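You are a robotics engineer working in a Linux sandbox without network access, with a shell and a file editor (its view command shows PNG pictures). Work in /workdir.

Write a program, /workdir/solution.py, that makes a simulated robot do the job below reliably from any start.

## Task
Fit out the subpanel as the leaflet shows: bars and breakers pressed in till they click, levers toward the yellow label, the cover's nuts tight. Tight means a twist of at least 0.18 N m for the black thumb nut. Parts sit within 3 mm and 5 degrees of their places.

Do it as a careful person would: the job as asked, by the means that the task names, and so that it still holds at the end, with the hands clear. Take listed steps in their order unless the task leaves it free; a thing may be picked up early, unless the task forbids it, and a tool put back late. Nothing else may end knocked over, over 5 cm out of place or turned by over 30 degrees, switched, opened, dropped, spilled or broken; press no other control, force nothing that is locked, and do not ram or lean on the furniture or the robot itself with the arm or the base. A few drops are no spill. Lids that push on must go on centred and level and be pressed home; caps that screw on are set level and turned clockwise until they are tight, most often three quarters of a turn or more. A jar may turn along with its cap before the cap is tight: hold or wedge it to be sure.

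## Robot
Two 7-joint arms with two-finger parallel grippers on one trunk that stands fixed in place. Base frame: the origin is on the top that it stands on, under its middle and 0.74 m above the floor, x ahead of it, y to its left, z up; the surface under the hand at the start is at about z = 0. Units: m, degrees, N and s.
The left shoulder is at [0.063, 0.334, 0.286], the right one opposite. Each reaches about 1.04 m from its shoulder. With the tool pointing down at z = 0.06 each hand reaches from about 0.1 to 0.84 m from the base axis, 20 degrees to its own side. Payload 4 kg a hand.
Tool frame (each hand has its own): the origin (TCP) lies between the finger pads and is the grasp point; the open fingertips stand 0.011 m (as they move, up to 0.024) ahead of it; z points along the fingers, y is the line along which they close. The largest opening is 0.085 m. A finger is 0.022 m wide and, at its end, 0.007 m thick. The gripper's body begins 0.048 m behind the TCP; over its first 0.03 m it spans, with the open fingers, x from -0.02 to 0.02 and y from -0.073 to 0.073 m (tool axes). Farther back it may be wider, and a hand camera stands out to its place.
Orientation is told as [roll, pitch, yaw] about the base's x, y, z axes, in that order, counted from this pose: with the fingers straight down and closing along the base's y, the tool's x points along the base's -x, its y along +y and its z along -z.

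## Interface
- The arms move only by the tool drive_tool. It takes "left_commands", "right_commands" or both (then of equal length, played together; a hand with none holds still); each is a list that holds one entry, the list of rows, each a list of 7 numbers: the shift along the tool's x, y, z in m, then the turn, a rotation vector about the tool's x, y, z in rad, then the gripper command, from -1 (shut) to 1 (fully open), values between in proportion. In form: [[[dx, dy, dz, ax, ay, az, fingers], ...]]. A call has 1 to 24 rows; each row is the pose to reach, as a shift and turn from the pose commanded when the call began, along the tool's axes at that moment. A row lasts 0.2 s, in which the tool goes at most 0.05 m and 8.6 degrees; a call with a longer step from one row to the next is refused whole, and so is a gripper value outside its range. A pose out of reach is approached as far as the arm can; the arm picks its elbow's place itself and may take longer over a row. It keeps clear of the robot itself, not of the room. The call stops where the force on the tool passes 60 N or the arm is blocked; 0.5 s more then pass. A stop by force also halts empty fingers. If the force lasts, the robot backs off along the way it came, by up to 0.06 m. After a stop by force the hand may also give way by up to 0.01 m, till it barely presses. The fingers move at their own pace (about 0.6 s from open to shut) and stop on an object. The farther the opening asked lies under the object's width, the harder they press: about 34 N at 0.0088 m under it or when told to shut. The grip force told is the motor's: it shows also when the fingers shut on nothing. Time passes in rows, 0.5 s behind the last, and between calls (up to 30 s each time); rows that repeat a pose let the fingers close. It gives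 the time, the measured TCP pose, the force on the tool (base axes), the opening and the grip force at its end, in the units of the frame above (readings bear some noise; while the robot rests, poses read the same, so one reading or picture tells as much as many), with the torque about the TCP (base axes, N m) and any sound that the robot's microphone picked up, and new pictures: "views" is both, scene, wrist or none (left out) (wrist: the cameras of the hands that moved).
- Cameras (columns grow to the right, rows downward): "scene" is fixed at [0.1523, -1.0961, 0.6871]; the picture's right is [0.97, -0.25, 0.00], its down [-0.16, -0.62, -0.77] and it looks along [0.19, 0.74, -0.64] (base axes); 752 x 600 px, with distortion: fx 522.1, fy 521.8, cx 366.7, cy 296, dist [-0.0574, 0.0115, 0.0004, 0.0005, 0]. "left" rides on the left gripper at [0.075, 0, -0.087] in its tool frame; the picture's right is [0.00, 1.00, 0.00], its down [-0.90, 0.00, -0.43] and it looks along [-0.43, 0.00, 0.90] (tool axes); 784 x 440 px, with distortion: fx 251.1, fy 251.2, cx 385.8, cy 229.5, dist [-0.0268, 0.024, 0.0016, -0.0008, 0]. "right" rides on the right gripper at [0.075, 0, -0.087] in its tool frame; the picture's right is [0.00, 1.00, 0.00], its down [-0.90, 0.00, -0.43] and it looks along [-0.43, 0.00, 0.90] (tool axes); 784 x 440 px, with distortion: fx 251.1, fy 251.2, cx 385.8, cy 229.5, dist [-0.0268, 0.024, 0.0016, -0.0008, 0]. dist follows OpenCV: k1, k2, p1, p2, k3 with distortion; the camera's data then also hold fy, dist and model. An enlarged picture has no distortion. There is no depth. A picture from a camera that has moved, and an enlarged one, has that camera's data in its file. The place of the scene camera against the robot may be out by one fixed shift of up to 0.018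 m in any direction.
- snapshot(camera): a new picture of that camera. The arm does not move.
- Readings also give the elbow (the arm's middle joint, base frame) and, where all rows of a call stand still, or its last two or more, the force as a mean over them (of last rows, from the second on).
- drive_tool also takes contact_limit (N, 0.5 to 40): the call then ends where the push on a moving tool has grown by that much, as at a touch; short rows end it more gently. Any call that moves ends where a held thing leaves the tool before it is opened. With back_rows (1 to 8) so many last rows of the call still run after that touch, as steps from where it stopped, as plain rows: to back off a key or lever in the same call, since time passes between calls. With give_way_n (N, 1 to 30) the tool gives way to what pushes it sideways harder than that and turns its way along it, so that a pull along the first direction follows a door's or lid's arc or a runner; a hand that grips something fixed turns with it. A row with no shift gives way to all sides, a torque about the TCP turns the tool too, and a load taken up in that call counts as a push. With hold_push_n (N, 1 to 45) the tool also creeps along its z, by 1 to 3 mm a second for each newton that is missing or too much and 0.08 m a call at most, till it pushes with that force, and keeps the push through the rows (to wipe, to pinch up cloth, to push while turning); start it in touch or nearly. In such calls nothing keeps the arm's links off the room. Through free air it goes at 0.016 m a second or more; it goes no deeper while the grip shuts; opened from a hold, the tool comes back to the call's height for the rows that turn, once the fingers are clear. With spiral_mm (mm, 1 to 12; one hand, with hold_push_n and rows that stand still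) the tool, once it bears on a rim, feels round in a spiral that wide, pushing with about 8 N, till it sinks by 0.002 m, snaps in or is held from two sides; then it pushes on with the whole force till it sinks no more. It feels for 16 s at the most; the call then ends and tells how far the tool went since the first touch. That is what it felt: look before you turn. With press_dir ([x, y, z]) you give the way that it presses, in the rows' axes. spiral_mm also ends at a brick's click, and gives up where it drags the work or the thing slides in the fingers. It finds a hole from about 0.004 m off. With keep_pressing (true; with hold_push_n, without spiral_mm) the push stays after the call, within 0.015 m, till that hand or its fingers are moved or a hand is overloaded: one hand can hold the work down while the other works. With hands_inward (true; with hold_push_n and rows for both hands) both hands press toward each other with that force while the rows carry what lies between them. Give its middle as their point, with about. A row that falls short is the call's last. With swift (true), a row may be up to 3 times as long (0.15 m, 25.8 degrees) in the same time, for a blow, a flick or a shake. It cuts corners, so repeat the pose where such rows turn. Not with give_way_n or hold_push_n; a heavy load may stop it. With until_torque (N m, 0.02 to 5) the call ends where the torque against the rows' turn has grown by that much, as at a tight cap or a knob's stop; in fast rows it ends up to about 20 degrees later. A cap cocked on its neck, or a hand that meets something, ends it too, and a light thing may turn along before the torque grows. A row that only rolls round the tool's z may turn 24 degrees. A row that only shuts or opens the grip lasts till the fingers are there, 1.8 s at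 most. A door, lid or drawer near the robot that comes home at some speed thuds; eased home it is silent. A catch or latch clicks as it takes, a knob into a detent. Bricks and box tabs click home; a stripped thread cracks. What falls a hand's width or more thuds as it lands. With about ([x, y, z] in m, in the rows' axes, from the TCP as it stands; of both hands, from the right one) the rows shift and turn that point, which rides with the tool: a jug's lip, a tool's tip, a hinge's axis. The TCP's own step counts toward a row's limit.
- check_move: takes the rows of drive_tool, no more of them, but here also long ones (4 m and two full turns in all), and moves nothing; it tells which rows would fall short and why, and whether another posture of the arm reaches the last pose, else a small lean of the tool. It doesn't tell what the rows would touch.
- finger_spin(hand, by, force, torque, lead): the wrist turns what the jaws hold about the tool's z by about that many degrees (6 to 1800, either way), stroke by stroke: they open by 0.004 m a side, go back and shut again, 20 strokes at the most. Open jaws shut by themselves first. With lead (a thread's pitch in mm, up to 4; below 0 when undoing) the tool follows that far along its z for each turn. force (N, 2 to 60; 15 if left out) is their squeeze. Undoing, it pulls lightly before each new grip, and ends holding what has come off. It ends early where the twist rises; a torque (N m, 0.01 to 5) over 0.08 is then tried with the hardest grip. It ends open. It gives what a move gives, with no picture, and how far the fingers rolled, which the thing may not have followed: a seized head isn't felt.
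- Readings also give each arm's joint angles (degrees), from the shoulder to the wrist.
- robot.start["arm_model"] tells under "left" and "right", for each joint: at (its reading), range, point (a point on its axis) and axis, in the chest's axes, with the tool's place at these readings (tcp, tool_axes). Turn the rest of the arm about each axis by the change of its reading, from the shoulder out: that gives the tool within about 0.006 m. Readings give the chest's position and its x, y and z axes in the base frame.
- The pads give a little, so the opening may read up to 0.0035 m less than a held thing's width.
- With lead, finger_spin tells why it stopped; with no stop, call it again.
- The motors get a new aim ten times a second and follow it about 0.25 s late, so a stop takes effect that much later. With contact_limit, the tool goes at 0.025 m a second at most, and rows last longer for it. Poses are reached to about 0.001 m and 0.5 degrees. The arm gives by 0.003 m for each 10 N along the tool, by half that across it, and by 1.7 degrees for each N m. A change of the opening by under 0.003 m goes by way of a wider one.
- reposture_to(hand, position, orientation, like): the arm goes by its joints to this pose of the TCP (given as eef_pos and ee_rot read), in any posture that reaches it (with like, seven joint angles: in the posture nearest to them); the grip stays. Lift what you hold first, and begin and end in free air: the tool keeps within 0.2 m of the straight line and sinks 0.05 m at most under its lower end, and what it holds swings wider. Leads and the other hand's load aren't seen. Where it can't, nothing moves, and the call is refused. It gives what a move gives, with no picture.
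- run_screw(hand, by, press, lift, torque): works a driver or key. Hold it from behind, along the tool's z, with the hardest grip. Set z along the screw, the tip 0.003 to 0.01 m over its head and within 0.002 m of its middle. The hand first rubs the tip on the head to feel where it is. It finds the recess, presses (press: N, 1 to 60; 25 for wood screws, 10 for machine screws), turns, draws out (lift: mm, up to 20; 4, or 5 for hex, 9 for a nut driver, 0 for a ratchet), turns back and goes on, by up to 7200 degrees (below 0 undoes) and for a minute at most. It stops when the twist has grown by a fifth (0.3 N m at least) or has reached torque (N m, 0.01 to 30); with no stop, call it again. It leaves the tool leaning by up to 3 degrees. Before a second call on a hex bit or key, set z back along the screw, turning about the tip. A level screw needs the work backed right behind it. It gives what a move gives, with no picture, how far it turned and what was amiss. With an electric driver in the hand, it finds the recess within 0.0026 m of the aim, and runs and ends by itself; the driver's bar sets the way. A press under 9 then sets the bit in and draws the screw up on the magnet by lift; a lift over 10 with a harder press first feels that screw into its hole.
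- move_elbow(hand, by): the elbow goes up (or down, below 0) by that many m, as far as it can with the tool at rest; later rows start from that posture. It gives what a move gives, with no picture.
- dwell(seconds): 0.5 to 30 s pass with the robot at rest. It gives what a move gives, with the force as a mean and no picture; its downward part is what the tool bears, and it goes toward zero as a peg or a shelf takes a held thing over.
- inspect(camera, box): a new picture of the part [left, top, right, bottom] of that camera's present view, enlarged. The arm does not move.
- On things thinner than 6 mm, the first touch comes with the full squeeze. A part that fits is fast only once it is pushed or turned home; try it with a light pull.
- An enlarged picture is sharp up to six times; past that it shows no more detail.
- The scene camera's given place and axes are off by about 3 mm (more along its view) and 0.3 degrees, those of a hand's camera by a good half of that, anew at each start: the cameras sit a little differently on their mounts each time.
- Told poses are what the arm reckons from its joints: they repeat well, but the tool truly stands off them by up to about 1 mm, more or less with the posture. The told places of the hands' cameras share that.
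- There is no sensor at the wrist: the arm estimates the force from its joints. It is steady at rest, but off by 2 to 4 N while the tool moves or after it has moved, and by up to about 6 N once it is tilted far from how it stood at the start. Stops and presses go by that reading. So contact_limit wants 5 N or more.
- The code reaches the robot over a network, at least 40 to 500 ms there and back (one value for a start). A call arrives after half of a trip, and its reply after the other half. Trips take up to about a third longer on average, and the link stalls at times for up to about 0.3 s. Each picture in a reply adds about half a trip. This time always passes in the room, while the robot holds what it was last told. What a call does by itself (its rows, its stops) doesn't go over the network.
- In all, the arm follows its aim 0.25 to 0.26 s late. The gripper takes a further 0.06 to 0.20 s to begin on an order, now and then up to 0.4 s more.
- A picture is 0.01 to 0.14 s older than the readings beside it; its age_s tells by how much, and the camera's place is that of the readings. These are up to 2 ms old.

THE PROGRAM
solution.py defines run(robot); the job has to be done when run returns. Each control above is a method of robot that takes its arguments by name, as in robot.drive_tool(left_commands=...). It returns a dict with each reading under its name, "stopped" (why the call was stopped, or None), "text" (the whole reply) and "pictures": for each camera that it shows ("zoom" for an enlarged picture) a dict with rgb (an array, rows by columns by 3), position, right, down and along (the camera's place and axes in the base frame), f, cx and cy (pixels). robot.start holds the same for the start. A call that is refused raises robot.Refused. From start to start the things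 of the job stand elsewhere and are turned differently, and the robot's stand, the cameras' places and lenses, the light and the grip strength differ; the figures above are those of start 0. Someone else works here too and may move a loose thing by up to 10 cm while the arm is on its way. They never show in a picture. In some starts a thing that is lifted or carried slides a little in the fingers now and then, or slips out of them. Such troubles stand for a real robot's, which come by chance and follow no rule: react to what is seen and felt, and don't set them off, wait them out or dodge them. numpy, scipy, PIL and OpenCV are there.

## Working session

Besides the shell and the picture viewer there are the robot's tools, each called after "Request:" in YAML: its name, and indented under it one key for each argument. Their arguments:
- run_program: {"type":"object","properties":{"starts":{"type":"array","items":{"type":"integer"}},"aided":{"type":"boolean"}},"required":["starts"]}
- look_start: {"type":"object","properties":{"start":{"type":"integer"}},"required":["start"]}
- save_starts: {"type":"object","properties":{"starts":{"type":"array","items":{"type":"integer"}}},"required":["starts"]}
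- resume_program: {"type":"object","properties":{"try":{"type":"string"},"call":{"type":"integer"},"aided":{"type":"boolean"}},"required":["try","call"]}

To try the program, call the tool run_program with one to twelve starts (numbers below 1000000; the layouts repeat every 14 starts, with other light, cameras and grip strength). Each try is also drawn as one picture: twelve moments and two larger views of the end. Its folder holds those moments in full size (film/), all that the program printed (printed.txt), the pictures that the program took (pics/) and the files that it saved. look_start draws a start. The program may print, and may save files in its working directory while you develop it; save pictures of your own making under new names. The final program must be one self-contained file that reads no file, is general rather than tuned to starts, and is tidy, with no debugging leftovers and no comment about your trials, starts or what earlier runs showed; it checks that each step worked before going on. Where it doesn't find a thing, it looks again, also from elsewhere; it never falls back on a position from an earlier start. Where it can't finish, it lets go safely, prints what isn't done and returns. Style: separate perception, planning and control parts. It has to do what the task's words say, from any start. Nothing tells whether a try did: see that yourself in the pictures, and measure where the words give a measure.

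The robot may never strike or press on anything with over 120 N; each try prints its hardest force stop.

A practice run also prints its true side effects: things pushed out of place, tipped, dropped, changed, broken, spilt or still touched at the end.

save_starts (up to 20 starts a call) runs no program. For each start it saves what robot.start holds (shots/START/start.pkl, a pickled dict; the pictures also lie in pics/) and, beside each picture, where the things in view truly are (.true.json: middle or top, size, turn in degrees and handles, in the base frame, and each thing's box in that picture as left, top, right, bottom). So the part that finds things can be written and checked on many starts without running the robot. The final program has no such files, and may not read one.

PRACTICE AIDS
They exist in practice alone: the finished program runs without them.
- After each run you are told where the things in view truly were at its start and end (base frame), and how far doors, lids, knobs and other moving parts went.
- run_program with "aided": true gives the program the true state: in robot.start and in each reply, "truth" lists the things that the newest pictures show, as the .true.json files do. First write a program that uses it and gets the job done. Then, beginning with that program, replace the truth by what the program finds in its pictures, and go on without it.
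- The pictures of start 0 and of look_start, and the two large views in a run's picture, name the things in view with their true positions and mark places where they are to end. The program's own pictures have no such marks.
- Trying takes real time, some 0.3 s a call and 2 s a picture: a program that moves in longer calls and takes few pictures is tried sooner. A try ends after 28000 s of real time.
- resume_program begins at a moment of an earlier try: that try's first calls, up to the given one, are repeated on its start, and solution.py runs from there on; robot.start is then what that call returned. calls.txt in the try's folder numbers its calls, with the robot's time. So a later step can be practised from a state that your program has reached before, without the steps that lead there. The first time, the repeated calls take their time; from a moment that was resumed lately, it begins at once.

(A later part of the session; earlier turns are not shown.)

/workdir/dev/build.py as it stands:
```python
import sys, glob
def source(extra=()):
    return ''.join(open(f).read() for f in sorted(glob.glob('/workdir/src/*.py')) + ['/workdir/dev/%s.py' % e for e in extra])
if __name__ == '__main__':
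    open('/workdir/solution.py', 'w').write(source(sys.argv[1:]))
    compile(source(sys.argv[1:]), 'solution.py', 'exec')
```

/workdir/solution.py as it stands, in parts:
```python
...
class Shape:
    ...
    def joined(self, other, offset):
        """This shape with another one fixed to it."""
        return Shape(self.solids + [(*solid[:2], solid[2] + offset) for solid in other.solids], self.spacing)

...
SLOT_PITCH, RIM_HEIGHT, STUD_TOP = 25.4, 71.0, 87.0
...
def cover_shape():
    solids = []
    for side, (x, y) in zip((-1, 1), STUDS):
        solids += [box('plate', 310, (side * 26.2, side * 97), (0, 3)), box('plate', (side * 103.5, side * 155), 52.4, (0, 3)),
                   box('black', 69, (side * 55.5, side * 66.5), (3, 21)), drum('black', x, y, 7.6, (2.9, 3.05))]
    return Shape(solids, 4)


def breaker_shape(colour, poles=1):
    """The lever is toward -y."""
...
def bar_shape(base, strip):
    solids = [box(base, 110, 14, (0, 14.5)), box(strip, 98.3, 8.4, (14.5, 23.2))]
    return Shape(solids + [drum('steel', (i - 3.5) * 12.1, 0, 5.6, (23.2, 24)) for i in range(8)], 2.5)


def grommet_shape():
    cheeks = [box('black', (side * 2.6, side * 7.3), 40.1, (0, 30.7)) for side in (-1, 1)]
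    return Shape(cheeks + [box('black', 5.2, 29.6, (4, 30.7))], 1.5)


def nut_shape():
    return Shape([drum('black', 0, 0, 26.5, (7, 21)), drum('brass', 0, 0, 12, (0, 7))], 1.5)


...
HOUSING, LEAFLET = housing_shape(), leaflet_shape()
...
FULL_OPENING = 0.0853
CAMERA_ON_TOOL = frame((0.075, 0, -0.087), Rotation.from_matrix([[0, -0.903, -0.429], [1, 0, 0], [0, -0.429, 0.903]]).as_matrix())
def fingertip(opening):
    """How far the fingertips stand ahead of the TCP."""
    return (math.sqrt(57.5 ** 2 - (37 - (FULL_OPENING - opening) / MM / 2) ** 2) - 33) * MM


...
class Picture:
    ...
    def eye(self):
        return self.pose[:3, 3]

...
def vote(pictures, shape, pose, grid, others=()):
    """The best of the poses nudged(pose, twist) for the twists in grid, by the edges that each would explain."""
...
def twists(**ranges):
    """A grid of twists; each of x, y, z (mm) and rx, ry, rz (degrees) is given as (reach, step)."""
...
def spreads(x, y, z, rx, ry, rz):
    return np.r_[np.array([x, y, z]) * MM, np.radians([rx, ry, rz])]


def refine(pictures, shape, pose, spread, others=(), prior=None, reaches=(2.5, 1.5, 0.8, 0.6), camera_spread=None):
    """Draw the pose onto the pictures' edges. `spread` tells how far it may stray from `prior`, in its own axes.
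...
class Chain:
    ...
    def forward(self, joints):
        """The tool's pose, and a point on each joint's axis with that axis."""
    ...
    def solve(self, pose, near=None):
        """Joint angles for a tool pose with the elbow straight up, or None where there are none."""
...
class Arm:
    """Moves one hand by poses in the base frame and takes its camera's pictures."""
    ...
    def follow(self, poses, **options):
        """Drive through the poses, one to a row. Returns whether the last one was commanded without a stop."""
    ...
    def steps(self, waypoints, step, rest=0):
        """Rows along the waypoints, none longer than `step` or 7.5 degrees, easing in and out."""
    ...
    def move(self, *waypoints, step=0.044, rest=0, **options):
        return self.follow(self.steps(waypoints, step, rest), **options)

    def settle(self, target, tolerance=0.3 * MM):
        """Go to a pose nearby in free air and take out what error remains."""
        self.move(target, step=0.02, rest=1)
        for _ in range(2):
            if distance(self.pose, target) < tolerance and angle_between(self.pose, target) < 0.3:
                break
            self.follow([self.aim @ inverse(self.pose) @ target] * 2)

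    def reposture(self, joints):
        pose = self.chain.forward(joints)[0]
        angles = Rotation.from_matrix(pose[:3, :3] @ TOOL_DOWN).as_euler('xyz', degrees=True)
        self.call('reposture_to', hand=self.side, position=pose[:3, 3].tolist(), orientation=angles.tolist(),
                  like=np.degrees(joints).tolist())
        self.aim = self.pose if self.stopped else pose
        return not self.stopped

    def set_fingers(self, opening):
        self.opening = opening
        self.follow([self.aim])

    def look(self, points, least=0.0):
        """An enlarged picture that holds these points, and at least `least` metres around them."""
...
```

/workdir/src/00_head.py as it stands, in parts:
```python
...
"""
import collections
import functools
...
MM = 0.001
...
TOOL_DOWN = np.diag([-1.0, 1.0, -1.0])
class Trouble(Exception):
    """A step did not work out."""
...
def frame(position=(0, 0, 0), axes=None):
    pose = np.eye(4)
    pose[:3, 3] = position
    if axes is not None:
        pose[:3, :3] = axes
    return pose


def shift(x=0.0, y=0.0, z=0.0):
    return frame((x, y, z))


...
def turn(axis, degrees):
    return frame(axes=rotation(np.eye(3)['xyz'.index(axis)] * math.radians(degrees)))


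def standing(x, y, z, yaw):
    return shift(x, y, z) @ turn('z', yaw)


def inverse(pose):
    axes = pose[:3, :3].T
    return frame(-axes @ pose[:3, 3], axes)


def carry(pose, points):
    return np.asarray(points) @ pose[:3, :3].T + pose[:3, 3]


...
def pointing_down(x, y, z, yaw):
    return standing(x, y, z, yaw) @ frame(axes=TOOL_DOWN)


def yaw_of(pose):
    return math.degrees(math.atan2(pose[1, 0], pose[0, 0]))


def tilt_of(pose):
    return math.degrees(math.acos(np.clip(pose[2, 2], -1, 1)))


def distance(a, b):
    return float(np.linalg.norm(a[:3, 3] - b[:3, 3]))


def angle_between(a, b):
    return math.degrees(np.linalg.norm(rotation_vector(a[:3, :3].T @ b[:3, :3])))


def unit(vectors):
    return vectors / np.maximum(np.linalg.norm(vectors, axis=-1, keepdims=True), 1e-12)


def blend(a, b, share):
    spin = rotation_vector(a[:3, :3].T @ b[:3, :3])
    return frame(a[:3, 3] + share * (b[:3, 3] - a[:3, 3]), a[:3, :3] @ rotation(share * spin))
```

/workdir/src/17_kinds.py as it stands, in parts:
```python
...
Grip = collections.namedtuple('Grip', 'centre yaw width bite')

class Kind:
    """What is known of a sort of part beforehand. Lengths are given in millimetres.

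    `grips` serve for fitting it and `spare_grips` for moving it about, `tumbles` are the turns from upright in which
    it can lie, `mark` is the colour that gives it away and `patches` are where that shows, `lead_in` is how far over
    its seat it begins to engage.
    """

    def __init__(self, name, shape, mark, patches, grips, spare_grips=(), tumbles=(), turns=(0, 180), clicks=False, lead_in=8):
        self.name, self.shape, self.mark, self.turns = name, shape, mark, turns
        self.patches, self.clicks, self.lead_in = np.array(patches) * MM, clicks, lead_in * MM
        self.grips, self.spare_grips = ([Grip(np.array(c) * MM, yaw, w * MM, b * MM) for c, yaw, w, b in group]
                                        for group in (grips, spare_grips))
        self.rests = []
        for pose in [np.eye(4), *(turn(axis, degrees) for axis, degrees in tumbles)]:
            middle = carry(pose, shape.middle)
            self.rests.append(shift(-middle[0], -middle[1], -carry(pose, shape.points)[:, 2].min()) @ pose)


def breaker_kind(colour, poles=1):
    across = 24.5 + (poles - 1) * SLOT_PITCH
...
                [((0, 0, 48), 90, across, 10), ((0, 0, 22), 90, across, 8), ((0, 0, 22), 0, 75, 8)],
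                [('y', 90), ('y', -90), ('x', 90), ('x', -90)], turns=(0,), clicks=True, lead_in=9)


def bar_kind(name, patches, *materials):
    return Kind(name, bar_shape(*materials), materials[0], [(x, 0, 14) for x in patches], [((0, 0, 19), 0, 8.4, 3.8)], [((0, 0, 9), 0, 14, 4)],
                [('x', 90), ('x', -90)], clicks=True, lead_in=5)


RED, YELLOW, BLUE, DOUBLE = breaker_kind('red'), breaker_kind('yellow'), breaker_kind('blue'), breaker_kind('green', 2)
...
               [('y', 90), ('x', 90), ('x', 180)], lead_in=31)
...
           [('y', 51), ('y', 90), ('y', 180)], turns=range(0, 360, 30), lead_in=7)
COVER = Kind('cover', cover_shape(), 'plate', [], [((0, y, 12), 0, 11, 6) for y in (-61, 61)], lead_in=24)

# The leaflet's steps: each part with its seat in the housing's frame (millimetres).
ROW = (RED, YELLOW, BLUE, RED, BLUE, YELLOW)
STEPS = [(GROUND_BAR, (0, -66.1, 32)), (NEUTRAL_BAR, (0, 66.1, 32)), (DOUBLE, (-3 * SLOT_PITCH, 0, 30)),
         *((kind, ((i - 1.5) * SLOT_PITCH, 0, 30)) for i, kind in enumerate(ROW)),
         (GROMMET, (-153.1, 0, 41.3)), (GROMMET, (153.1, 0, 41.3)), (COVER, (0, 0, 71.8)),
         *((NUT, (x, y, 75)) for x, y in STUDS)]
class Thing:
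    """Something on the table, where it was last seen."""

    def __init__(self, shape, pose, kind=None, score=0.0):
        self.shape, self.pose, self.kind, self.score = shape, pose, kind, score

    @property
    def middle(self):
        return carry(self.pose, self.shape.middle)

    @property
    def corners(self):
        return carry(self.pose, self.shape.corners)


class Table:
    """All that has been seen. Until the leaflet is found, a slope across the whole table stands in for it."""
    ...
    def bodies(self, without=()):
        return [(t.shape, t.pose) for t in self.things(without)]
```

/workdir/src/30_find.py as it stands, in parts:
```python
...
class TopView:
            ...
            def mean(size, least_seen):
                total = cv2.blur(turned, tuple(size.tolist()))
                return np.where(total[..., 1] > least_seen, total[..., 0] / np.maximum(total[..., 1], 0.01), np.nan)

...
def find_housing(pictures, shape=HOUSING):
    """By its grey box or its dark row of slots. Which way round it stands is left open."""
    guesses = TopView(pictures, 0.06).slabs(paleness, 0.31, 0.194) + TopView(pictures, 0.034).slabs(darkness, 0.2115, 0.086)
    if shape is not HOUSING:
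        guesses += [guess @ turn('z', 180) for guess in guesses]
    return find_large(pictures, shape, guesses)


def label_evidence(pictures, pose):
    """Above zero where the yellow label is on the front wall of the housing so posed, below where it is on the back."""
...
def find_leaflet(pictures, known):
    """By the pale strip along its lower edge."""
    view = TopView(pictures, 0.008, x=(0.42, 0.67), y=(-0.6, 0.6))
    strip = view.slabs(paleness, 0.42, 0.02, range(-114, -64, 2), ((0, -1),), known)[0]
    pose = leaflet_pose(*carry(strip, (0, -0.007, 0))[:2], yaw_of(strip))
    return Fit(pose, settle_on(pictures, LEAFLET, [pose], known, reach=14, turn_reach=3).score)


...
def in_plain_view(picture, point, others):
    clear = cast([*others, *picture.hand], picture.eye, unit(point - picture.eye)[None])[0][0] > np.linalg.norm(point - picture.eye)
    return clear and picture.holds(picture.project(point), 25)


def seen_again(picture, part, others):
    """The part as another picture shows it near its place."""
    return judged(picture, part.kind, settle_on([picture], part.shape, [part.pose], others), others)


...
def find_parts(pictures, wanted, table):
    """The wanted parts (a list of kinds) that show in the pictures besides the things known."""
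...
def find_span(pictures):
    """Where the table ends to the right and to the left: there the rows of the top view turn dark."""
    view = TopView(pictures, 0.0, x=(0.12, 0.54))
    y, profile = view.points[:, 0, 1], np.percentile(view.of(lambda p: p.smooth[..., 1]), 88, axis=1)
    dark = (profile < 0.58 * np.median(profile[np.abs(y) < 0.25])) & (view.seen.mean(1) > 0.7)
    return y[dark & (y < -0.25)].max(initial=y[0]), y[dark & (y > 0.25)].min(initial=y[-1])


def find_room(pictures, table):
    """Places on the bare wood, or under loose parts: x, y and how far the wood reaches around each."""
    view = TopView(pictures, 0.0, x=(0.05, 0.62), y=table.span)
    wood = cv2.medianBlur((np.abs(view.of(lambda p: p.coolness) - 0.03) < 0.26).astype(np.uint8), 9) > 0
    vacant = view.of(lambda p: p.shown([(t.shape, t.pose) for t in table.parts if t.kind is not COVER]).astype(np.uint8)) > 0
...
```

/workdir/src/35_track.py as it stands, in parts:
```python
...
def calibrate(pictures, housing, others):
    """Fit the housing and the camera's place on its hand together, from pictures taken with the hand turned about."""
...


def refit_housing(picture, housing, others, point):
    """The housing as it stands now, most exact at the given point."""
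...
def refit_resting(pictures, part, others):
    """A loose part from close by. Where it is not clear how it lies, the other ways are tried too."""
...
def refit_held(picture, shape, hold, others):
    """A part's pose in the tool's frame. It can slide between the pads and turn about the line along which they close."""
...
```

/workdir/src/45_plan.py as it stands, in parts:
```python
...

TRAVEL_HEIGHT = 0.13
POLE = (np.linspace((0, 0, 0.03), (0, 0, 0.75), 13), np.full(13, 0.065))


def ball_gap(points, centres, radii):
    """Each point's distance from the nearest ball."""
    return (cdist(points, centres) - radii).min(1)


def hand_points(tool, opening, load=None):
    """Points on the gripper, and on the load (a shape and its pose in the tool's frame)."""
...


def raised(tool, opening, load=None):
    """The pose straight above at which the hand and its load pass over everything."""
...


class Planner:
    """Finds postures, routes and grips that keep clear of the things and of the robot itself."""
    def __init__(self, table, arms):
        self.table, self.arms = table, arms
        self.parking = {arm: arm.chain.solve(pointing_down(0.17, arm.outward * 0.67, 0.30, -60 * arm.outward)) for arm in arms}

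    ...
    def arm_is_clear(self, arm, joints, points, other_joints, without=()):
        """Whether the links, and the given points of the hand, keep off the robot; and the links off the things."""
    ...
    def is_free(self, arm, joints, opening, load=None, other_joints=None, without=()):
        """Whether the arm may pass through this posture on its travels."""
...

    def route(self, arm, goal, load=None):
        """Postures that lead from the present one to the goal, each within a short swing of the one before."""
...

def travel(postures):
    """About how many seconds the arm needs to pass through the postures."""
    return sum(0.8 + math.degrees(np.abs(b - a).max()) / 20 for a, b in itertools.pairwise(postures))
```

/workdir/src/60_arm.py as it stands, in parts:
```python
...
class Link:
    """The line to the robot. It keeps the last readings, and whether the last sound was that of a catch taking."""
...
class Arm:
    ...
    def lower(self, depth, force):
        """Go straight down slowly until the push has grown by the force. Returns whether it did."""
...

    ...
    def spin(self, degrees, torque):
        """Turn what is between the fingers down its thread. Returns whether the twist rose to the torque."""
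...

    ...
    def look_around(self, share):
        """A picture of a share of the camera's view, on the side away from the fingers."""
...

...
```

```bash
cd /workdir; python3 - <<'E'
s=open('src/17_kinds.py').read()
a=s.index("class Kind:"); b=s.index("# The leaflet's steps")
s=s[:a]+'''class Kind:
    """What is known of a sort of part beforehand. Lengths are given in millimetres.

    `mark` is the colour that gives it away and `patches` are where that shows. `grips` serve for fitting it and
    `spare_grips` for moving it about. `tumbles` are the turns from upright in which it can lie, `turns` those in which
    it fits its seat. It begins to engage `lead_in` over its seat, and is lowered that far `aside` of its neighbour.
    """

    def __init__(self, name, shape, mark, patches, grips, spare_grips=(), tumbles=(), turns=(0, 180), clicks=False,
                 lead_in=0, aside=0, thread=0):
        self.name, self.shape, self.mark, self.turns, self.clicks = name, shape, mark, turns, clicks
        self.patches, self.lead_in, self.aside, self.thread = np.array(patches) * MM, lead_in * MM, aside * MM, thread * MM
        self.grips, self.spare_grips = ([Grip(np.array(c) * MM, yaw, w * MM, b * MM) for c, yaw, w, b in group]
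                                        for group in (grips, spare_grips))
        self.rests = []
        for pose in [np.eye(4), *(turn(axis, degrees) for axis, degrees in tumbles)]:
            middle = carry(pose, shape.middle)
            self.rests.append(shift(-middle[0], -middle[1], -carry(pose, shape.points)[:, 2].min()) @ pose)


def breaker_kind(colour, poles=1):
    across = 24.5 + (poles - 1) * SLOT_PITCH
    return Kind(f'{colour} breaker', breaker_shape(colour, poles), colour, [(0, -3, 50)], [((0, 0, 48), 0, 49.8, 7)],
                [((0, 0, 42), 90, across, 10), ((0, 0, 22), 90, across, 8), ((0, 0, 22), 0, 75, 8)],
                [('y', 90), ('y', -90), ('x', 90), ('x', -90)], turns=(0,), clicks=True, lead_in=9, aside=1.5)


def bar_kind(name, patches, *materials):
    return Kind(name, bar_shape(*materials), materials[0], [(x, 0, 14) for x in patches], [((0, 0, 19), 0, 8.4, 3.8)],
                [((0, 0, 9), 0, 14, 4)], [('x', 90), ('x', -90)], clicks=True, lead_in=5)


RED, YELLOW, BLUE, DOUBLE = breaker_kind('red'), breaker_kind('yellow'), breaker_kind('blue'), breaker_kind('green', 2)
GROUND_BAR = bar_kind('green bar', (-50, 0, 50), 'green', 'copper', 'steel')
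NEUTRAL_BAR = bar_kind('white bar', (0,), 'pale', 'pale', 'shade', 'shade')
GROMMET = Kind('grommet', grommet_shape(), 'black', [(0, 0, 15)], [((0, 0, 22), 90, 15, 6.5)], [((0, 0, 17), 0, 40, 6)],
               [('y', 90), ('x', 90), ('x', 180)], lead_in=31)
NUT = Kind('thumb nut', nut_shape(), 'black', [(0, 0, 14)], [((0, 0, 14), yaw, 26, 3) for yaw in range(0, 180, 15)], (),
           [('y', 51), ('y', 90), ('y', 180)], turns=range(0, 360, 30), lead_in=13, thread=6)
COVER = Kind('cover', cover_shape(), 'plate', [(0, 0, 3)], [((0, y, 12), 0, 11, 6) for y in (-61, 61)], lead_in=24)
THREAD_PITCH = 1 * MM

'''+s[b:]
s=s.replace('''    @property
    def corners(self):
        return carry(self.pose, self.shape.corners)
''','''    @property
    def corners(self):
        return carry(self.pose, self.shape.corners)

    @property
    def level(self):
        return carry(self.pose, self.shape.points)[:, 2].min()
''')
open('src/17_kinds.py','w').write(s)

s=open('src/45_plan.py').read()
a=s.index("def travel(postures)")
travel=s[a:]
s=s[:a].rstrip('\n')+'\n'
s=s.replace('''TRAVEL_HEIGHT = 0.13
''','''TRAVEL_HEIGHT = 0.13
SLACK, RELEASE = 12 * MM, 8 * MM
''')
s=s.replace('''

def ball_gap(''','''
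# A part's pose in the tool's frame, its width between the pads, and a cost that is 0 for a hold fit for fitting it.
Hold = collections.namedtuple('Hold', 'pose width cost')
# The posture from which a hand can come straight down to a pose, and a cost for how tight it is there.
Access = collections.namedtuple('Access', 'joints cost')
# One trip of a part: to a `seat` in the housing's frame, or else to a `place` on the table.
Transfer = collections.namedtuple('Transfer', 'cost arm part hold seat place')
View = collections.namedtuple('View', 'arm joints yaw offset')


'''+travel.strip('\n')+'''


def yaw_gap(a, b):
    return abs((a - b + 180) % 360 - 180)


@functools.cache
def holds_of(kind):
    """The ways to hold a part, with the tool leaning to any degree about the line along which the fingers close."""
    holds = []
    for (number, grip), flip, lean, less in itertools.product(enumerate(kind.grips + kind.spare_grips), (0, 180),
                                                              range(-135, 136, 15), (0, 3, 6)):
        tool = frame(grip.centre) @ turn('z', grip.yaw + flip) @ turn('y', lean) @ frame(axes=TOOL_DOWN)
        tool = tool @ shift(z=grip.bite - less * MM - fingertip(grip.width))
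        points = hand_points(tool, grip.width + 2 * MM)
        points = points[np.linalg.norm(points - kind.shape.middle, axis=1) < kind.shape.radius + 0.02]
        if grip.bite - less * MM > -1 * MM and kind.shape.gap(points).min() > 0:
            holds.append(Hold(inverse(tool), grip.width, abs(lean) / 5 + less + (number >= len(kind.grips))))
    return sorted(holds, key=lambda hold: hold.cost)


def ball_gap(''',1)
s=s.replace('''        self.table, self.arms = table, arms
''','''        self.table, self.arms, self.failed_grasps = table, arms, []
''')
s+='''
    def start_cost(self, arm, joints):
        """About how long it takes to clear the other arm away and bring this one into a posture."""
        other = self.other(arm)
        return travel([arm.joints, joints]) + (0 if self.is_parked(other) else travel([other.joints, self.parking[other]]) + 5)

    def is_parked(self, arm):
        return distance(arm.pose, arm.chain.forward(self.parking[arm])[0]) < 0.02

    def views(self, arms, point, offsets, height):
        """Postures from which a hand's camera looks down on a point that lies one of the offsets ahead of it."""
        for arm, yaw, offset in itertools.product(arms, range(0, 360, 15), offsets):
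            tool = standing(*point[:2], height, yaw) @ pointing_down(CAMERA_ON_TOOL[0, 3] - offset, 0, 0, 0)
            joints = arm.chain.solve(tool)
            if joints is not None and self.is_free(arm, joints, FULL_OPENING, None, self.parking[self.other(arm)]):
                yield View(arm, joints, yaw, offset)

    def search_view(self, point, earlier):
        """A view of the point, from another side than the earlier ones."""
        def cost(view):
            novelty = min([90, *(yaw_gap(view.yaw, v.yaw) for v in earlier)])
            return self.start_cost(view.arm, view.joints) + 100 * view.offset - novelty / 3
        return min(self.views(self.arms, point, (0.07, 0.17), 0.26), key=cost, default=None)

    def housing_views(self, arm):
        """Three views of the housing from far apart, if possible facing its long walls."""
        housing = self.table.housing.pose

        def merit(views):
            apart = min(yaw_gap(a.yaw, b.yaw) for a, b in itertools.combinations(views, 2))
            walls = sum(any(v.offset > 0.15 and yaw_gap(v.yaw, yaw_of(housing) + side) < 25 for v in views) for side in (90, -90))
            return min(apart, 80) + 40 * walls - travel([arm.joints, *(v.joints for v in views)])

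        views = sorted(self.views([arm], housing[:3, 3], (0.1, 0.2), 0.24), key=lambda v: v.joints[6])
        triples = [*itertools.combinations(views, 3), *itertools.combinations(views[::-1], 3)]
        if not triples:
            raise Trouble(f'the {arm.side} hand cannot look at the housing')
        return max(triples, key=merit)

    def access(self, arm, pose, hold, part, opening):
        """How the arm gets down to the part in this hold, were the part at this pose; None if it cannot."""
        tool, load, without = pose @ inverse(hold.pose), (part.shape, hold.pose), [part]
        if tool[2, 2] > -0.56 or abs(tool[2, 1]) > 0.2 or (joints := arm.chain.solve(tool)) is None:
            return None
        points = hand_points(tool, min(opening, FULL_OPENING))
        floor = min(carry(pose, part.shape.points)[:, 2].min(), 4 * MM)
        gap = min(self.gaps(points, without).min(), points[:, 2].min() - floor)
        if gap < 1.2 * MM:
            return None
        top = raised(tool, opening, load)
        for share in (0, 0.5, 1):
            tool_there = blend(tool, top, share)
            joints = arm.chain.solve(tool_there, joints)
            points_there = hand_points(tool_there, opening, load)
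            if joints is None or not self.arm_is_clear(arm, joints, points_there, self.parking[self.other(arm)], without):
                return None
        at_limit = np.degrees(np.minimum(joints - arm.chain.low, arm.chain.high - joints)).min()
        cost = 1.5 * max(0, 6 - gap / MM) + 0.5 * max(0, 14 - points[:, 2].min() / MM) + 0.5 * max(0, 10 - at_limit)
        cost += 25 * sum(distance(tool, t) < 0.006 and angle_between(tool, t) < 20 for t in self.failed_grasps)
        return Access(joints, cost)

    def fitting(self, part, pose, seat):
        """The best trip straight into the seat for a part at this pose; None if there is none."""
        transfers, known = [], {}
        for arm, hold in itertools.product(self.arms, [hold for hold in holds_of(part.kind) if hold.cost == 0]):
            pick = self.access(arm, pose, hold, part, hold.width + SLACK) if tilt_of(pose) < 15 else None
            for turned in [seat @ turn('z', degrees) for degrees in part.kind.turns if pick]:
                key = arm, (np.round(turned @ inverse(hold.pose), 3) + 0.0).tobytes()
                if key not in known:
                    known[key] = self.access(arm, self.table.housing.pose @ turned, hold, part, hold.width + RELEASE)
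                if put := known[key]:
                    cost = self.start_cost(arm, pick.joints) + travel([pick.joints, put.joints]) + pick.cost + put.cost
                    transfers.append(Transfer(cost + 2 * abs(put.joints[6]) * (part.kind is NUT), arm, part, hold, turned, None))
        return min(transfers, key=lambda t: t.cost, default=None)

    def free_spots(self, part, seat):
        """Spots on the bare table, the handiest for this part and its seat first."""
        room = self.table.room[self.table.room[:, 2] > part.shape.size[:2].min() / 2 + 0.02]
        room = room[self.gaps(np.c_[room[:, :2], np.full(len(room), 0.07)], [part]) > 0.035]
        goal = carry(self.table.housing.pose, seat[:3, 3])
        cost = np.linalg.norm(room[:, :2] - goal[:2], axis=1) + 0.5 * np.linalg.norm(room[:, :2] - part.middle[:2], axis=1)
        spots = []
        for spot in room[np.argsort(cost - 3 * np.minimum(room[:, 2], 0.07)), :2]:
            if all(np.linalg.norm(spot - other) > 0.04 for other in spots):
                spots.append(spot)
        return spots[:40]

    def fits_on_table(self, part, pose):
        points = carry(pose, part.shape.points[::5])
        room = self.table.room[cdist(points[:, :2], self.table.room[:, :2]).argmin(1), 2]
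        gaps = [shape.gap(carry(inverse(at), points)).min() for shape, at in self.table.bodies([part])]
        return room.min() > 0.014 and min(gaps) > 0.025

    def setting_down(self, arm, part, hold, seat, joints, rest=0):
        """Where an arm that holds a part can lay it, so that it can be fitted from there if it lies upright."""
        for spot in self.free_spots(part, seat):
            places = [standing(*spot, 0, yaw) @ part.kind.rests[rest] for yaw in range(0, 360, 30)]
            puts = [(self.access(arm, place, hold, part, hold.width + RELEASE), place)
                    for place in places if self.fits_on_table(part, place)]
            for put, place in sorted((p for p in puts if p[0]), key=lambda p: travel([joints, p[0].joints]) + p[0].cost)[:3]:
                if rest or self.fitting(part, place, seat):
                    return Transfer(travel([joints, put.joints]) + put.cost, arm, part, hold, None, place)
        return None

    def relay(self, part, seat):
        """A trip to a better place on the table, for a part that lies too near an arm's foot, too far off or tumbled."""
        picks = []
        for hold, arm in itertools.product(holds_of(part.kind), self.arms):
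            if picks and hold.cost > min(p[0] for p in picks) + 12:
                break
            if pick := self.access(arm, part.pose, hold, part, hold.width + SLACK):
                picks.append((2 * hold.cost + pick.cost + 0.3 * self.start_cost(arm, pick.joints), arm, hold, pick.joints))
        rests = [i for i, rest in enumerate(part.kind.rests) if i == 0 or tilt_of(rest) < tilt_of(part.pose) - 45]
        for rest in rests:
            can_turn = [p for p in picks if (part.kind.rests[rest] @ inverse(p[2].pose))[2, 2] < -0.56]
            for _, arm, hold, joints in sorted(can_turn, key=lambda p: p[0])[:6]:
                if transfer := self.setting_down(arm, part, hold, seat, joints, rest):
                    return transfer
        return None

    def transfer(self, kind, seat):
        """The next trip that brings a part of this kind to the seat, or nearer to it."""
        parts = sorted((part for part in self.table.parts if part.kind is kind), key=lambda part: tilt_of(part.pose))
        direct = [transfer for part in parts if (transfer := self.fitting(part, part.pose, seat))]
        if direct:
            return min(direct, key=lambda t: t.cost)
        for part in parts:
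            if transfer := self.relay(part, seat):
                return transfer
        return None
'''
open('src/45_plan.py','w').write(s)
E
cat > src/70_job.py <<'E'


# ======================================================================================================================
# Control: the job
# ======================================================================================================================

class Fitter:
    """Works through the leaflet's steps with one arm at a time, while the other waits out of the way."""

    ATTEMPTS = 10
    HOVER = 4 * MM
    FEELERS = [standing(x * MM, y * MM, 0, 0) for x, y in
               ((0, 0), (0, 0), (0.9, 0), (-0.9, 0), (0, 0.9), (0, -0.9), (1.8, 0), (-1.8, 0), (0, 1.8), (0, -1.8))]

    def __init__(self, robot):
        self.link, self.table = Link(robot), Table()
        self.arms = [Arm(self.link, 'left'), Arm(self.link, 'right')]
        self.planner = Planner(self.table, self.arms)
        self.steps = list(STEPS)
        self.arm, self.held, self.hold = self.arms[0], None, None
        self.last_seen, self.label_known = [], False

    # Moving about

    @property
    def load(self):
        return self.held and (self.held.shape, self.hold.pose)

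    def go(self, arm, joints):
        for posture in self.planner.route(arm, joints, self.load):
            arrived = arm.reposture(posture)
            self.check_grip()
            if not arrived:
                raise Trouble(f'the {arm.side} arm was stopped: {arm.stopped}')

    def take_over(self, arm):
        """Clear the other arm away, so that this one can work."""
        other = self.planner.other(arm)
        if not self.planner.is_parked(other):
            self.go(other, self.planner.parking[other])
        self.arm = arm

    def rise(self):
        top = raised(self.arm.aim, self.arm.width, self.load)
        if distance(top, self.arm.aim) > 3 * MM:
            self.arm.move(top, step=0.02, rest=1)
        self.check_grip()

    def go_and_open(self, arm, joints):
        self.go(arm, joints)
        arm.set_fingers(FULL_OPENING)

    # Finding the things

    def missing(self):
        needed = collections.Counter(kind for kind, _ in self.steps)
        return list((needed - collections.Counter(part.kind for part in self.table.parts)).elements())

    def survey(self):
        """Look over the whole table with both hands, until the housing is found."""
        outer_first = sorted(self.arms, key=lambda arm: -abs(arm.pose[1, 3]))
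        for x, aside in ((0.33, 0.0), (0.3, -0.08), (0.36, 0.06)):
            def station(arm, y):
                return arm.chain.solve(pointing_down(x, arm.outward * (y + aside), 0.34, -90 * arm.outward))

            for arm in outer_first[::-1]:
                self.go(arm, station(arm, 0.6))
            pictures = []
            for self.arm in outer_first:
                for y in (0.6, 0.35, 0.09):
                    self.go_and_open(self.arm, station(self.arm, y))
                    pictures.append(self.arm.look_around(0.65))
                if self.arm is outer_first[0]:
                    self.go(self.arm, self.planner.parking[self.arm])
            housing = find_housing(pictures)
            if housing.score > 0.45:
                self.table.housing, self.table.span = Thing(HOUSING, housing.pose), find_span(pictures)
                leaflet = find_leaflet(pictures, [(HOUSING, housing.pose)])
                if leaflet.score > 0.3:
                    self.table.leaflet = Thing(LEAFLET, leaflet.pose)
                self.take_stock(pictures)
                self.table.room = find_room(pictures, self.table)
                return
        raise Trouble('the housing was not found')

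    def forget(self, part):
        self.last_seen.insert(0, part.middle)
        self.table.parts.remove(part)

    def take_stock(self, pictures):
        """Drop the parts that are no longer where they were, and find those that are missing."""
        for part in list(self.table.parts):
            others = self.table.bodies([part])
            views = [p for p in pictures if in_plain_view(p, part.middle, others) and unit(p.eye - part.middle)[2] > 0.8]
            if views and part.kind is not COVER and max(seen_again(p, part, others).score for p in views) < 0.35:
                self.forget(part)
        self.table.parts += find_parts(pictures, self.missing(), self.table)

    def search(self, kind):
        """Look for a missing part where something was last seen, from several sides, and then all over the table."""
        start = self.last_seen[0] if self.last_seen else self.arm.pose[:3, 3]
        grid = [np.array([x, y, 0]) for x in (0.2, 0.42) for y in np.linspace(self.table.span[0] + 0.13, self.table.span[1] - 0.13, 6)]
        places = [*(self.last_seen[:2] * 3), *sorted(grid, key=lambda place: np.linalg.norm(place - start))]
        views = []
        for place in places:
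            if kind not in self.missing():
                break
            if view := self.planner.search_view(place, views[-2:]):
                views.append(view)
                self.take_over(view.arm)
                self.go_and_open(view.arm, view.joints)
                self.take_stock([view.arm.look_around(0.7)])
        if not self.missing():
            self.last_seen.clear()

    def study_housing(self):
        """From three sides: find the camera's true place on the working hand, and the wall that bears the label."""
        arm, housing = self.arm, self.table.housing
        pictures = []
        for view in self.planner.housing_views(arm):
            self.go_and_open(arm, view.joints)
            pictures.append(arm.look(housing.corners))
        fit = calibrate(pictures, housing, self.table.bodies([housing]))
        if fit.score < 0.6:
            arm.camera_fix[:] = 0
            self.find_housing_again(pictures)
            raise Trouble('the housing is not where it was')
        housing.pose = fit.pose
        if not self.label_known:
            evidence = label_evidence(pictures, housing.pose)
            if abs(evidence) < 0.2:
                raise Trouble('the yellow label was not seen')
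            housing.pose, self.label_known = housing.pose @ turn('z', 0 if evidence > 0 else 180), True
        arm.calibrated = True

    def find_housing_again(self, pictures):
        housing = self.table.housing
        fit = find_housing(pictures, housing.shape)
        if fit.score > 0.5:
            housing.pose = fit.pose @ turn('z', 0 if yaw_gap(yaw_of(fit.pose), yaw_of(housing.pose)) < 90 else 180)

    # Taking a part

    def check_grip(self):
        if self.held and self.arm.width < self.hold.width - 5 * MM:
            self.last_seen.insert(0, (self.arm.pose @ self.hold.pose)[:3, 3])
            self.held = None
            raise Trouble('it slipped out of the fingers')

    def watch(self, part, pictures):
        """Take one more picture of a loose part and bring its pose up to date."""
        pictures.append(self.arm.look(part.corners, 0.012))
        found = refit_resting(pictures, part, self.table.bodies([part]))
        if found.score < LEAST_SCORE:
            self.forget(part)
            self.rise()
            self.arm.set_fingers(FULL_OPENING)
            self.take_stock([self.arm.look_around(0.85)])
            raise Trouble('it is not where it was')
        part.pose = found.pose

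    def pick(self, part, hold):
        arm, opening, pictures = self.arm, hold.width + SLACK, []

        def access():
            if found := self.planner.access(arm, part.pose, hold, part, opening):
                return found
            raise Trouble('it lies otherwise than it seemed')

        self.go_and_open(arm, access().joints)
        self.watch(part, pictures)
        access()
        grasp, arm.opening = part.pose @ inverse(hold.pose), min(opening, FULL_OPENING)
        self.planner.failed_grasps.append(grasp)
        arm.move(raised(grasp, opening, (part.shape, hold.pose)), step=0.02, rest=1)
        if not arm.move(shift(z=0.03) @ grasp, step=5 * MM, rest=1, contact_limit=8):
            raise Trouble('the hand met something on its way down')
        self.watch(part, pictures)
        grasp = part.pose @ inverse(hold.pose)
        arm.settle(shift(z=0.03) @ grasp)
        if not arm.move(grasp, step=3 * MM, rest=1, contact_limit=7) and arm.pose[2, 3] > grasp[2, 3] + 2.5 * MM:
            raise Trouble('the fingers met something')
        taken = inverse(arm.pose) @ part.pose
        arm.set_fingers(0)
        if abs(arm.width - hold.width) > 3.5 * MM:
            arm.set_fingers(opening)
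            self.rise()
            self.forget(part)
            raise Trouble('the fingers did not close on it as they should')
        self.planner.failed_grasps.pop()
        self.table.parts.remove(part)
        self.held, self.hold = part, hold._replace(pose=frame((taken[0, 3], hold.pose[1, 3], taken[2, 3]), hold.pose[:3, :3]))
        self.rise()

    # Putting it down

    def tool_for(self, pose):
        return pose @ inverse(self.hold.pose)

    def carry_over(self, pose):
        access = self.planner.access(self.arm, pose, self.hold, self.held, self.hold.width + RELEASE)
        if not access:
            raise Trouble('the hand cannot get down with it there')
        self.go(self.arm, access.joints)
        self.arm.follow([self.arm.aim])

    def let_go(self):
        part, part.pose = self.held, self.arm.pose @ self.hold.pose
        self.held = None
        self.arm.set_fingers(self.hold.width + RELEASE)
        return part

    def set_down(self, place):
        self.carry_over(place)
        held = self.arm.pose @ self.hold.pose
        picture = self.arm.look(carry(held, self.held.shape.corners), 0.015)
        fit = refit_held(picture, self.held.shape, self.hold.pose, self.table.bodies())
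        if fit.score > 0.45 and self.planner.access(self.arm, place, self.hold._replace(pose=fit.pose), self.held, self.hold.width):
            self.hold = self.hold._replace(pose=fit.pose)
        self.arm.move(raised(self.tool_for(place), self.hold.width, self.load), step=0.02)
        if self.arm.move(shift(z=0.008) @ self.tool_for(place), step=5 * MM, contact_limit=7):
            self.arm.lower(0.016, 6)
        self.check_grip()
        part = self.let_go()
        part.pose = place
        self.table.parts.append(part)
        self.rise()

    def sight(self, seat):
        """See in one picture how the part sits in the fingers and where the housing stands."""
        housing, part = self.table.housing, self.held
        self.check_grip()
        point = carry(housing.pose, seat[:3, 3])
        around = point + 0.06 * np.array([(1, 0, 0), (-1, 0, 0), (0, 1, 0), (0, -1, 0)])
        picture = self.arm.look([*carry(self.arm.pose @ self.hold.pose, part.shape.corners), *around], 0.004)
        held = refit_held(picture, part.shape, self.hold.pose, self.table.bodies())
        if held.score < 0.4:
            raise Trouble('it does not sit in the fingers as it should')
        self.hold = self.hold._replace(pose=held.pose)
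        fit = refit_housing(picture, housing, [*self.table.bodies([housing]), (part.shape, picture.tool @ held.pose)], point)
        if fit.score < 0.45:
            self.arm.calibrated = False
            raise Trouble('the housing is not where it was')
        housing.pose = fit.pose

    def press(self, seat):
        """Push the part down into its seat. Returns whether it is home."""
        kind = self.held.kind
        self.link.clicked = False
        for force in (8, 16, 24):
            def height():
                return (inverse(self.table.housing.pose @ seat) @ self.arm.pose @ self.hold.pose)[2, 3] - kind.thread

            self.arm.lower(max(height(), 0) + 0.004 + force * 0.4 * MM, force)
            self.check_grip()
            if self.link.clicked if kind.clicks else height() < 3.5 * MM and force > 8:
                return True
            if height() > 3.5 * MM and force > 8:
                break
        return False

    def install(self, seat):
        arm, housing, kind = self.arm, self.table.housing, self.held.kind

        def over_seat(offset):
            return self.tool_for(housing.pose @ shift(z=kind.lead_in + self.HOVER) @ offset)

        self.carry_over(housing.pose @ seat)
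        self.sight(seat)
        if not self.planner.access(arm, housing.pose @ seat, self.hold, self.held, self.hold.width + RELEASE):
            raise Trouble('it has slid too far in the fingers')
        beside = over_seat(shift(x=kind.aside) @ seat)
        arm.settle(raised(beside, self.hold.width, self.load))
        arm.move(beside, step=5 * MM, rest=1, contact_limit=8)
        for number, feeler in enumerate(self.FEELERS):
            if number < 2:
                self.sight(seat)
            arm.settle(over_seat(seat @ feeler))
            if self.press(seat):
                self.let_go()
                return
            arm.move(over_seat(seat @ feeler), step=0.01, rest=1)
        raise Trouble('it does not go into its seat')

    def seen_in_seat(self, kind, seat):
        """From above, with the hand clear: the pose of a fitted part in its seat's frame, or None if it is not there."""
        housing = self.table.housing
        self.rise()
        corners = carry(housing.pose @ seat, kind.shape.corners)
        picture = self.arm.look(corners, 0.03)
        others = self.table.bodies([housing])
        fit = refit_housing(picture, housing, [*others, (kind.shape, housing.pose @ seat)], corners.mean(0))
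        pose = (fit.pose if fit.score > 0.45 else housing.pose) @ seat
        if kind.thread:
            guess = vote([picture], kind.shape, pose, twists(z=(14, 1)), self.table.bodies())
            fit = refine([picture], kind.shape, guess.pose, spreads(0.05, 0.05, 3, 0.1, 0.1, 0.1), self.table.bodies())
        else:
            fit = refine([picture], kind.shape, pose, spreads(1, 1, 1, 1, 1, 1), self.table.bodies())
        return inverse(pose) @ fit.pose if fit.score > 0.3 else None

    def tighten(self, seat):
        """Run down the nut that has been set on its stud, until the twist shows that it is tight."""
        arm, housing = self.arm, self.table.housing
        grip = NUT.grips[0]
        over_nut, height = grip.centre[2] - grip.bite + fingertip(grip.width), NUT.thread
        for degrees, torque in ((1800, 0.3), (720, 0.3), (720, 0.3), (360, 0.24), (720, 0.24)):
            arm.set_fingers(grip.width + SLACK)
            yaw = yaw_of(arm.pose @ frame(axes=TOOL_DOWN))
            arm.settle(pointing_down(*carry(housing.pose @ seat, (0, 0, height + over_nut)), yaw))
            tight = arm.spin(degrees, torque)
            height = max(0.0, height - abs(self.link.reply.get('fingers rolled', 0)) / 360 * THREAD_PITCH)
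            if tight:
                seen = self.seen_in_seat(NUT, seat)
                if seen is None:
                    break
                height = max(0.0, seen[2, 3])
                if height < 2 * MM:
                    return
        raise Trouble('it does not tighten on its stud')

    # The steps

    def regain_order(self, seat):
        """After a setback: get the hand up, and lay down what it holds."""
        self.check_grip()
        self.rise()
        if self.held:
            transfer = self.planner.setting_down(self.arm, self.held, self.hold, seat, self.arm.joints)
            self.set_down(transfer.place if transfer else self.held.pose)

    def advance(self, kind, seat):
        """Bring a part one trip nearer to its seat. Returns whether it is fitted now."""
        self.regain_order(seat)
        if kind in self.missing():
            self.search(kind)
        transfer = self.planner.transfer(kind, seat)
        if not transfer:
            for part in [part for part in self.table.parts if part.kind is kind]:
                self.forget(part)
            raise Trouble('none is in sight and within reach')
        self.take_over(transfer.arm)
        if not self.arm.calibrated and transfer.seat is not None:
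            self.study_housing()
            return False
        self.pick(transfer.part, transfer.hold)
        if transfer.seat is None:
            self.set_down(transfer.place)
            return False
        self.install(transfer.seat)
        self.last_seen.insert(0, carry(self.table.housing.pose, seat[:3, 3]))
        if kind.thread:
            self.tighten(transfer.seat)
        else:
            seen = self.seen_in_seat(kind, transfer.seat)
            if seen is None or (not self.link.clicked if kind.clicks else np.linalg.norm(seen[:3, 3]) > 3 * MM):
                raise Trouble('it has not stayed in its seat')
        self.last_seen.pop(0)
        return True

    def do_step(self):
        kind, offset = self.steps[0][0], np.array(self.steps[0][1]) * MM
        self.planner.failed_grasps.clear()
        for _ in range(self.ATTEMPTS):
            try:
                if self.advance(kind, frame(offset)):
                    self.table.housing.shape = self.table.housing.shape.joined(kind.shape, offset)
                    self.steps.pop(0)
                    return
            except Trouble as trouble:
                print(f'{kind.name}: {trouble}')
        raise Trouble(f'the {kind.name} could not be fitted')

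    def withdraw(self):
        """Lay down whatever is held, and take both hands clear."""
        try:
            self.regain_order(np.eye(4))
        except Trouble:
            if self.held:
                self.arm.lower(TRAVEL_HEIGHT + 0.05, 6)
                self.let_go()
                self.rise()
        with contextlib.suppress(Trouble):
            self.take_over(self.planner.other(self.arm))


def run(robot):
    fitter = Fitter(robot)
    try:
        fitter.survey()
        while fitter.steps:
            fitter.do_step()
        print('The subpanel is fitted out.')
    except Trouble as trouble:
        print(f'Stopped, as {trouble}. Not done: {", ".join(kind.name for kind, _ in fitter.steps)}.')
    fitter.withdraw()
E
sed -i 's/^import collections$/import collections\nimport contextlib/' src/00_head.py; python3 dev/build.py; wc solution.py
```

```text
 1769 10393 90634 solution.py
```

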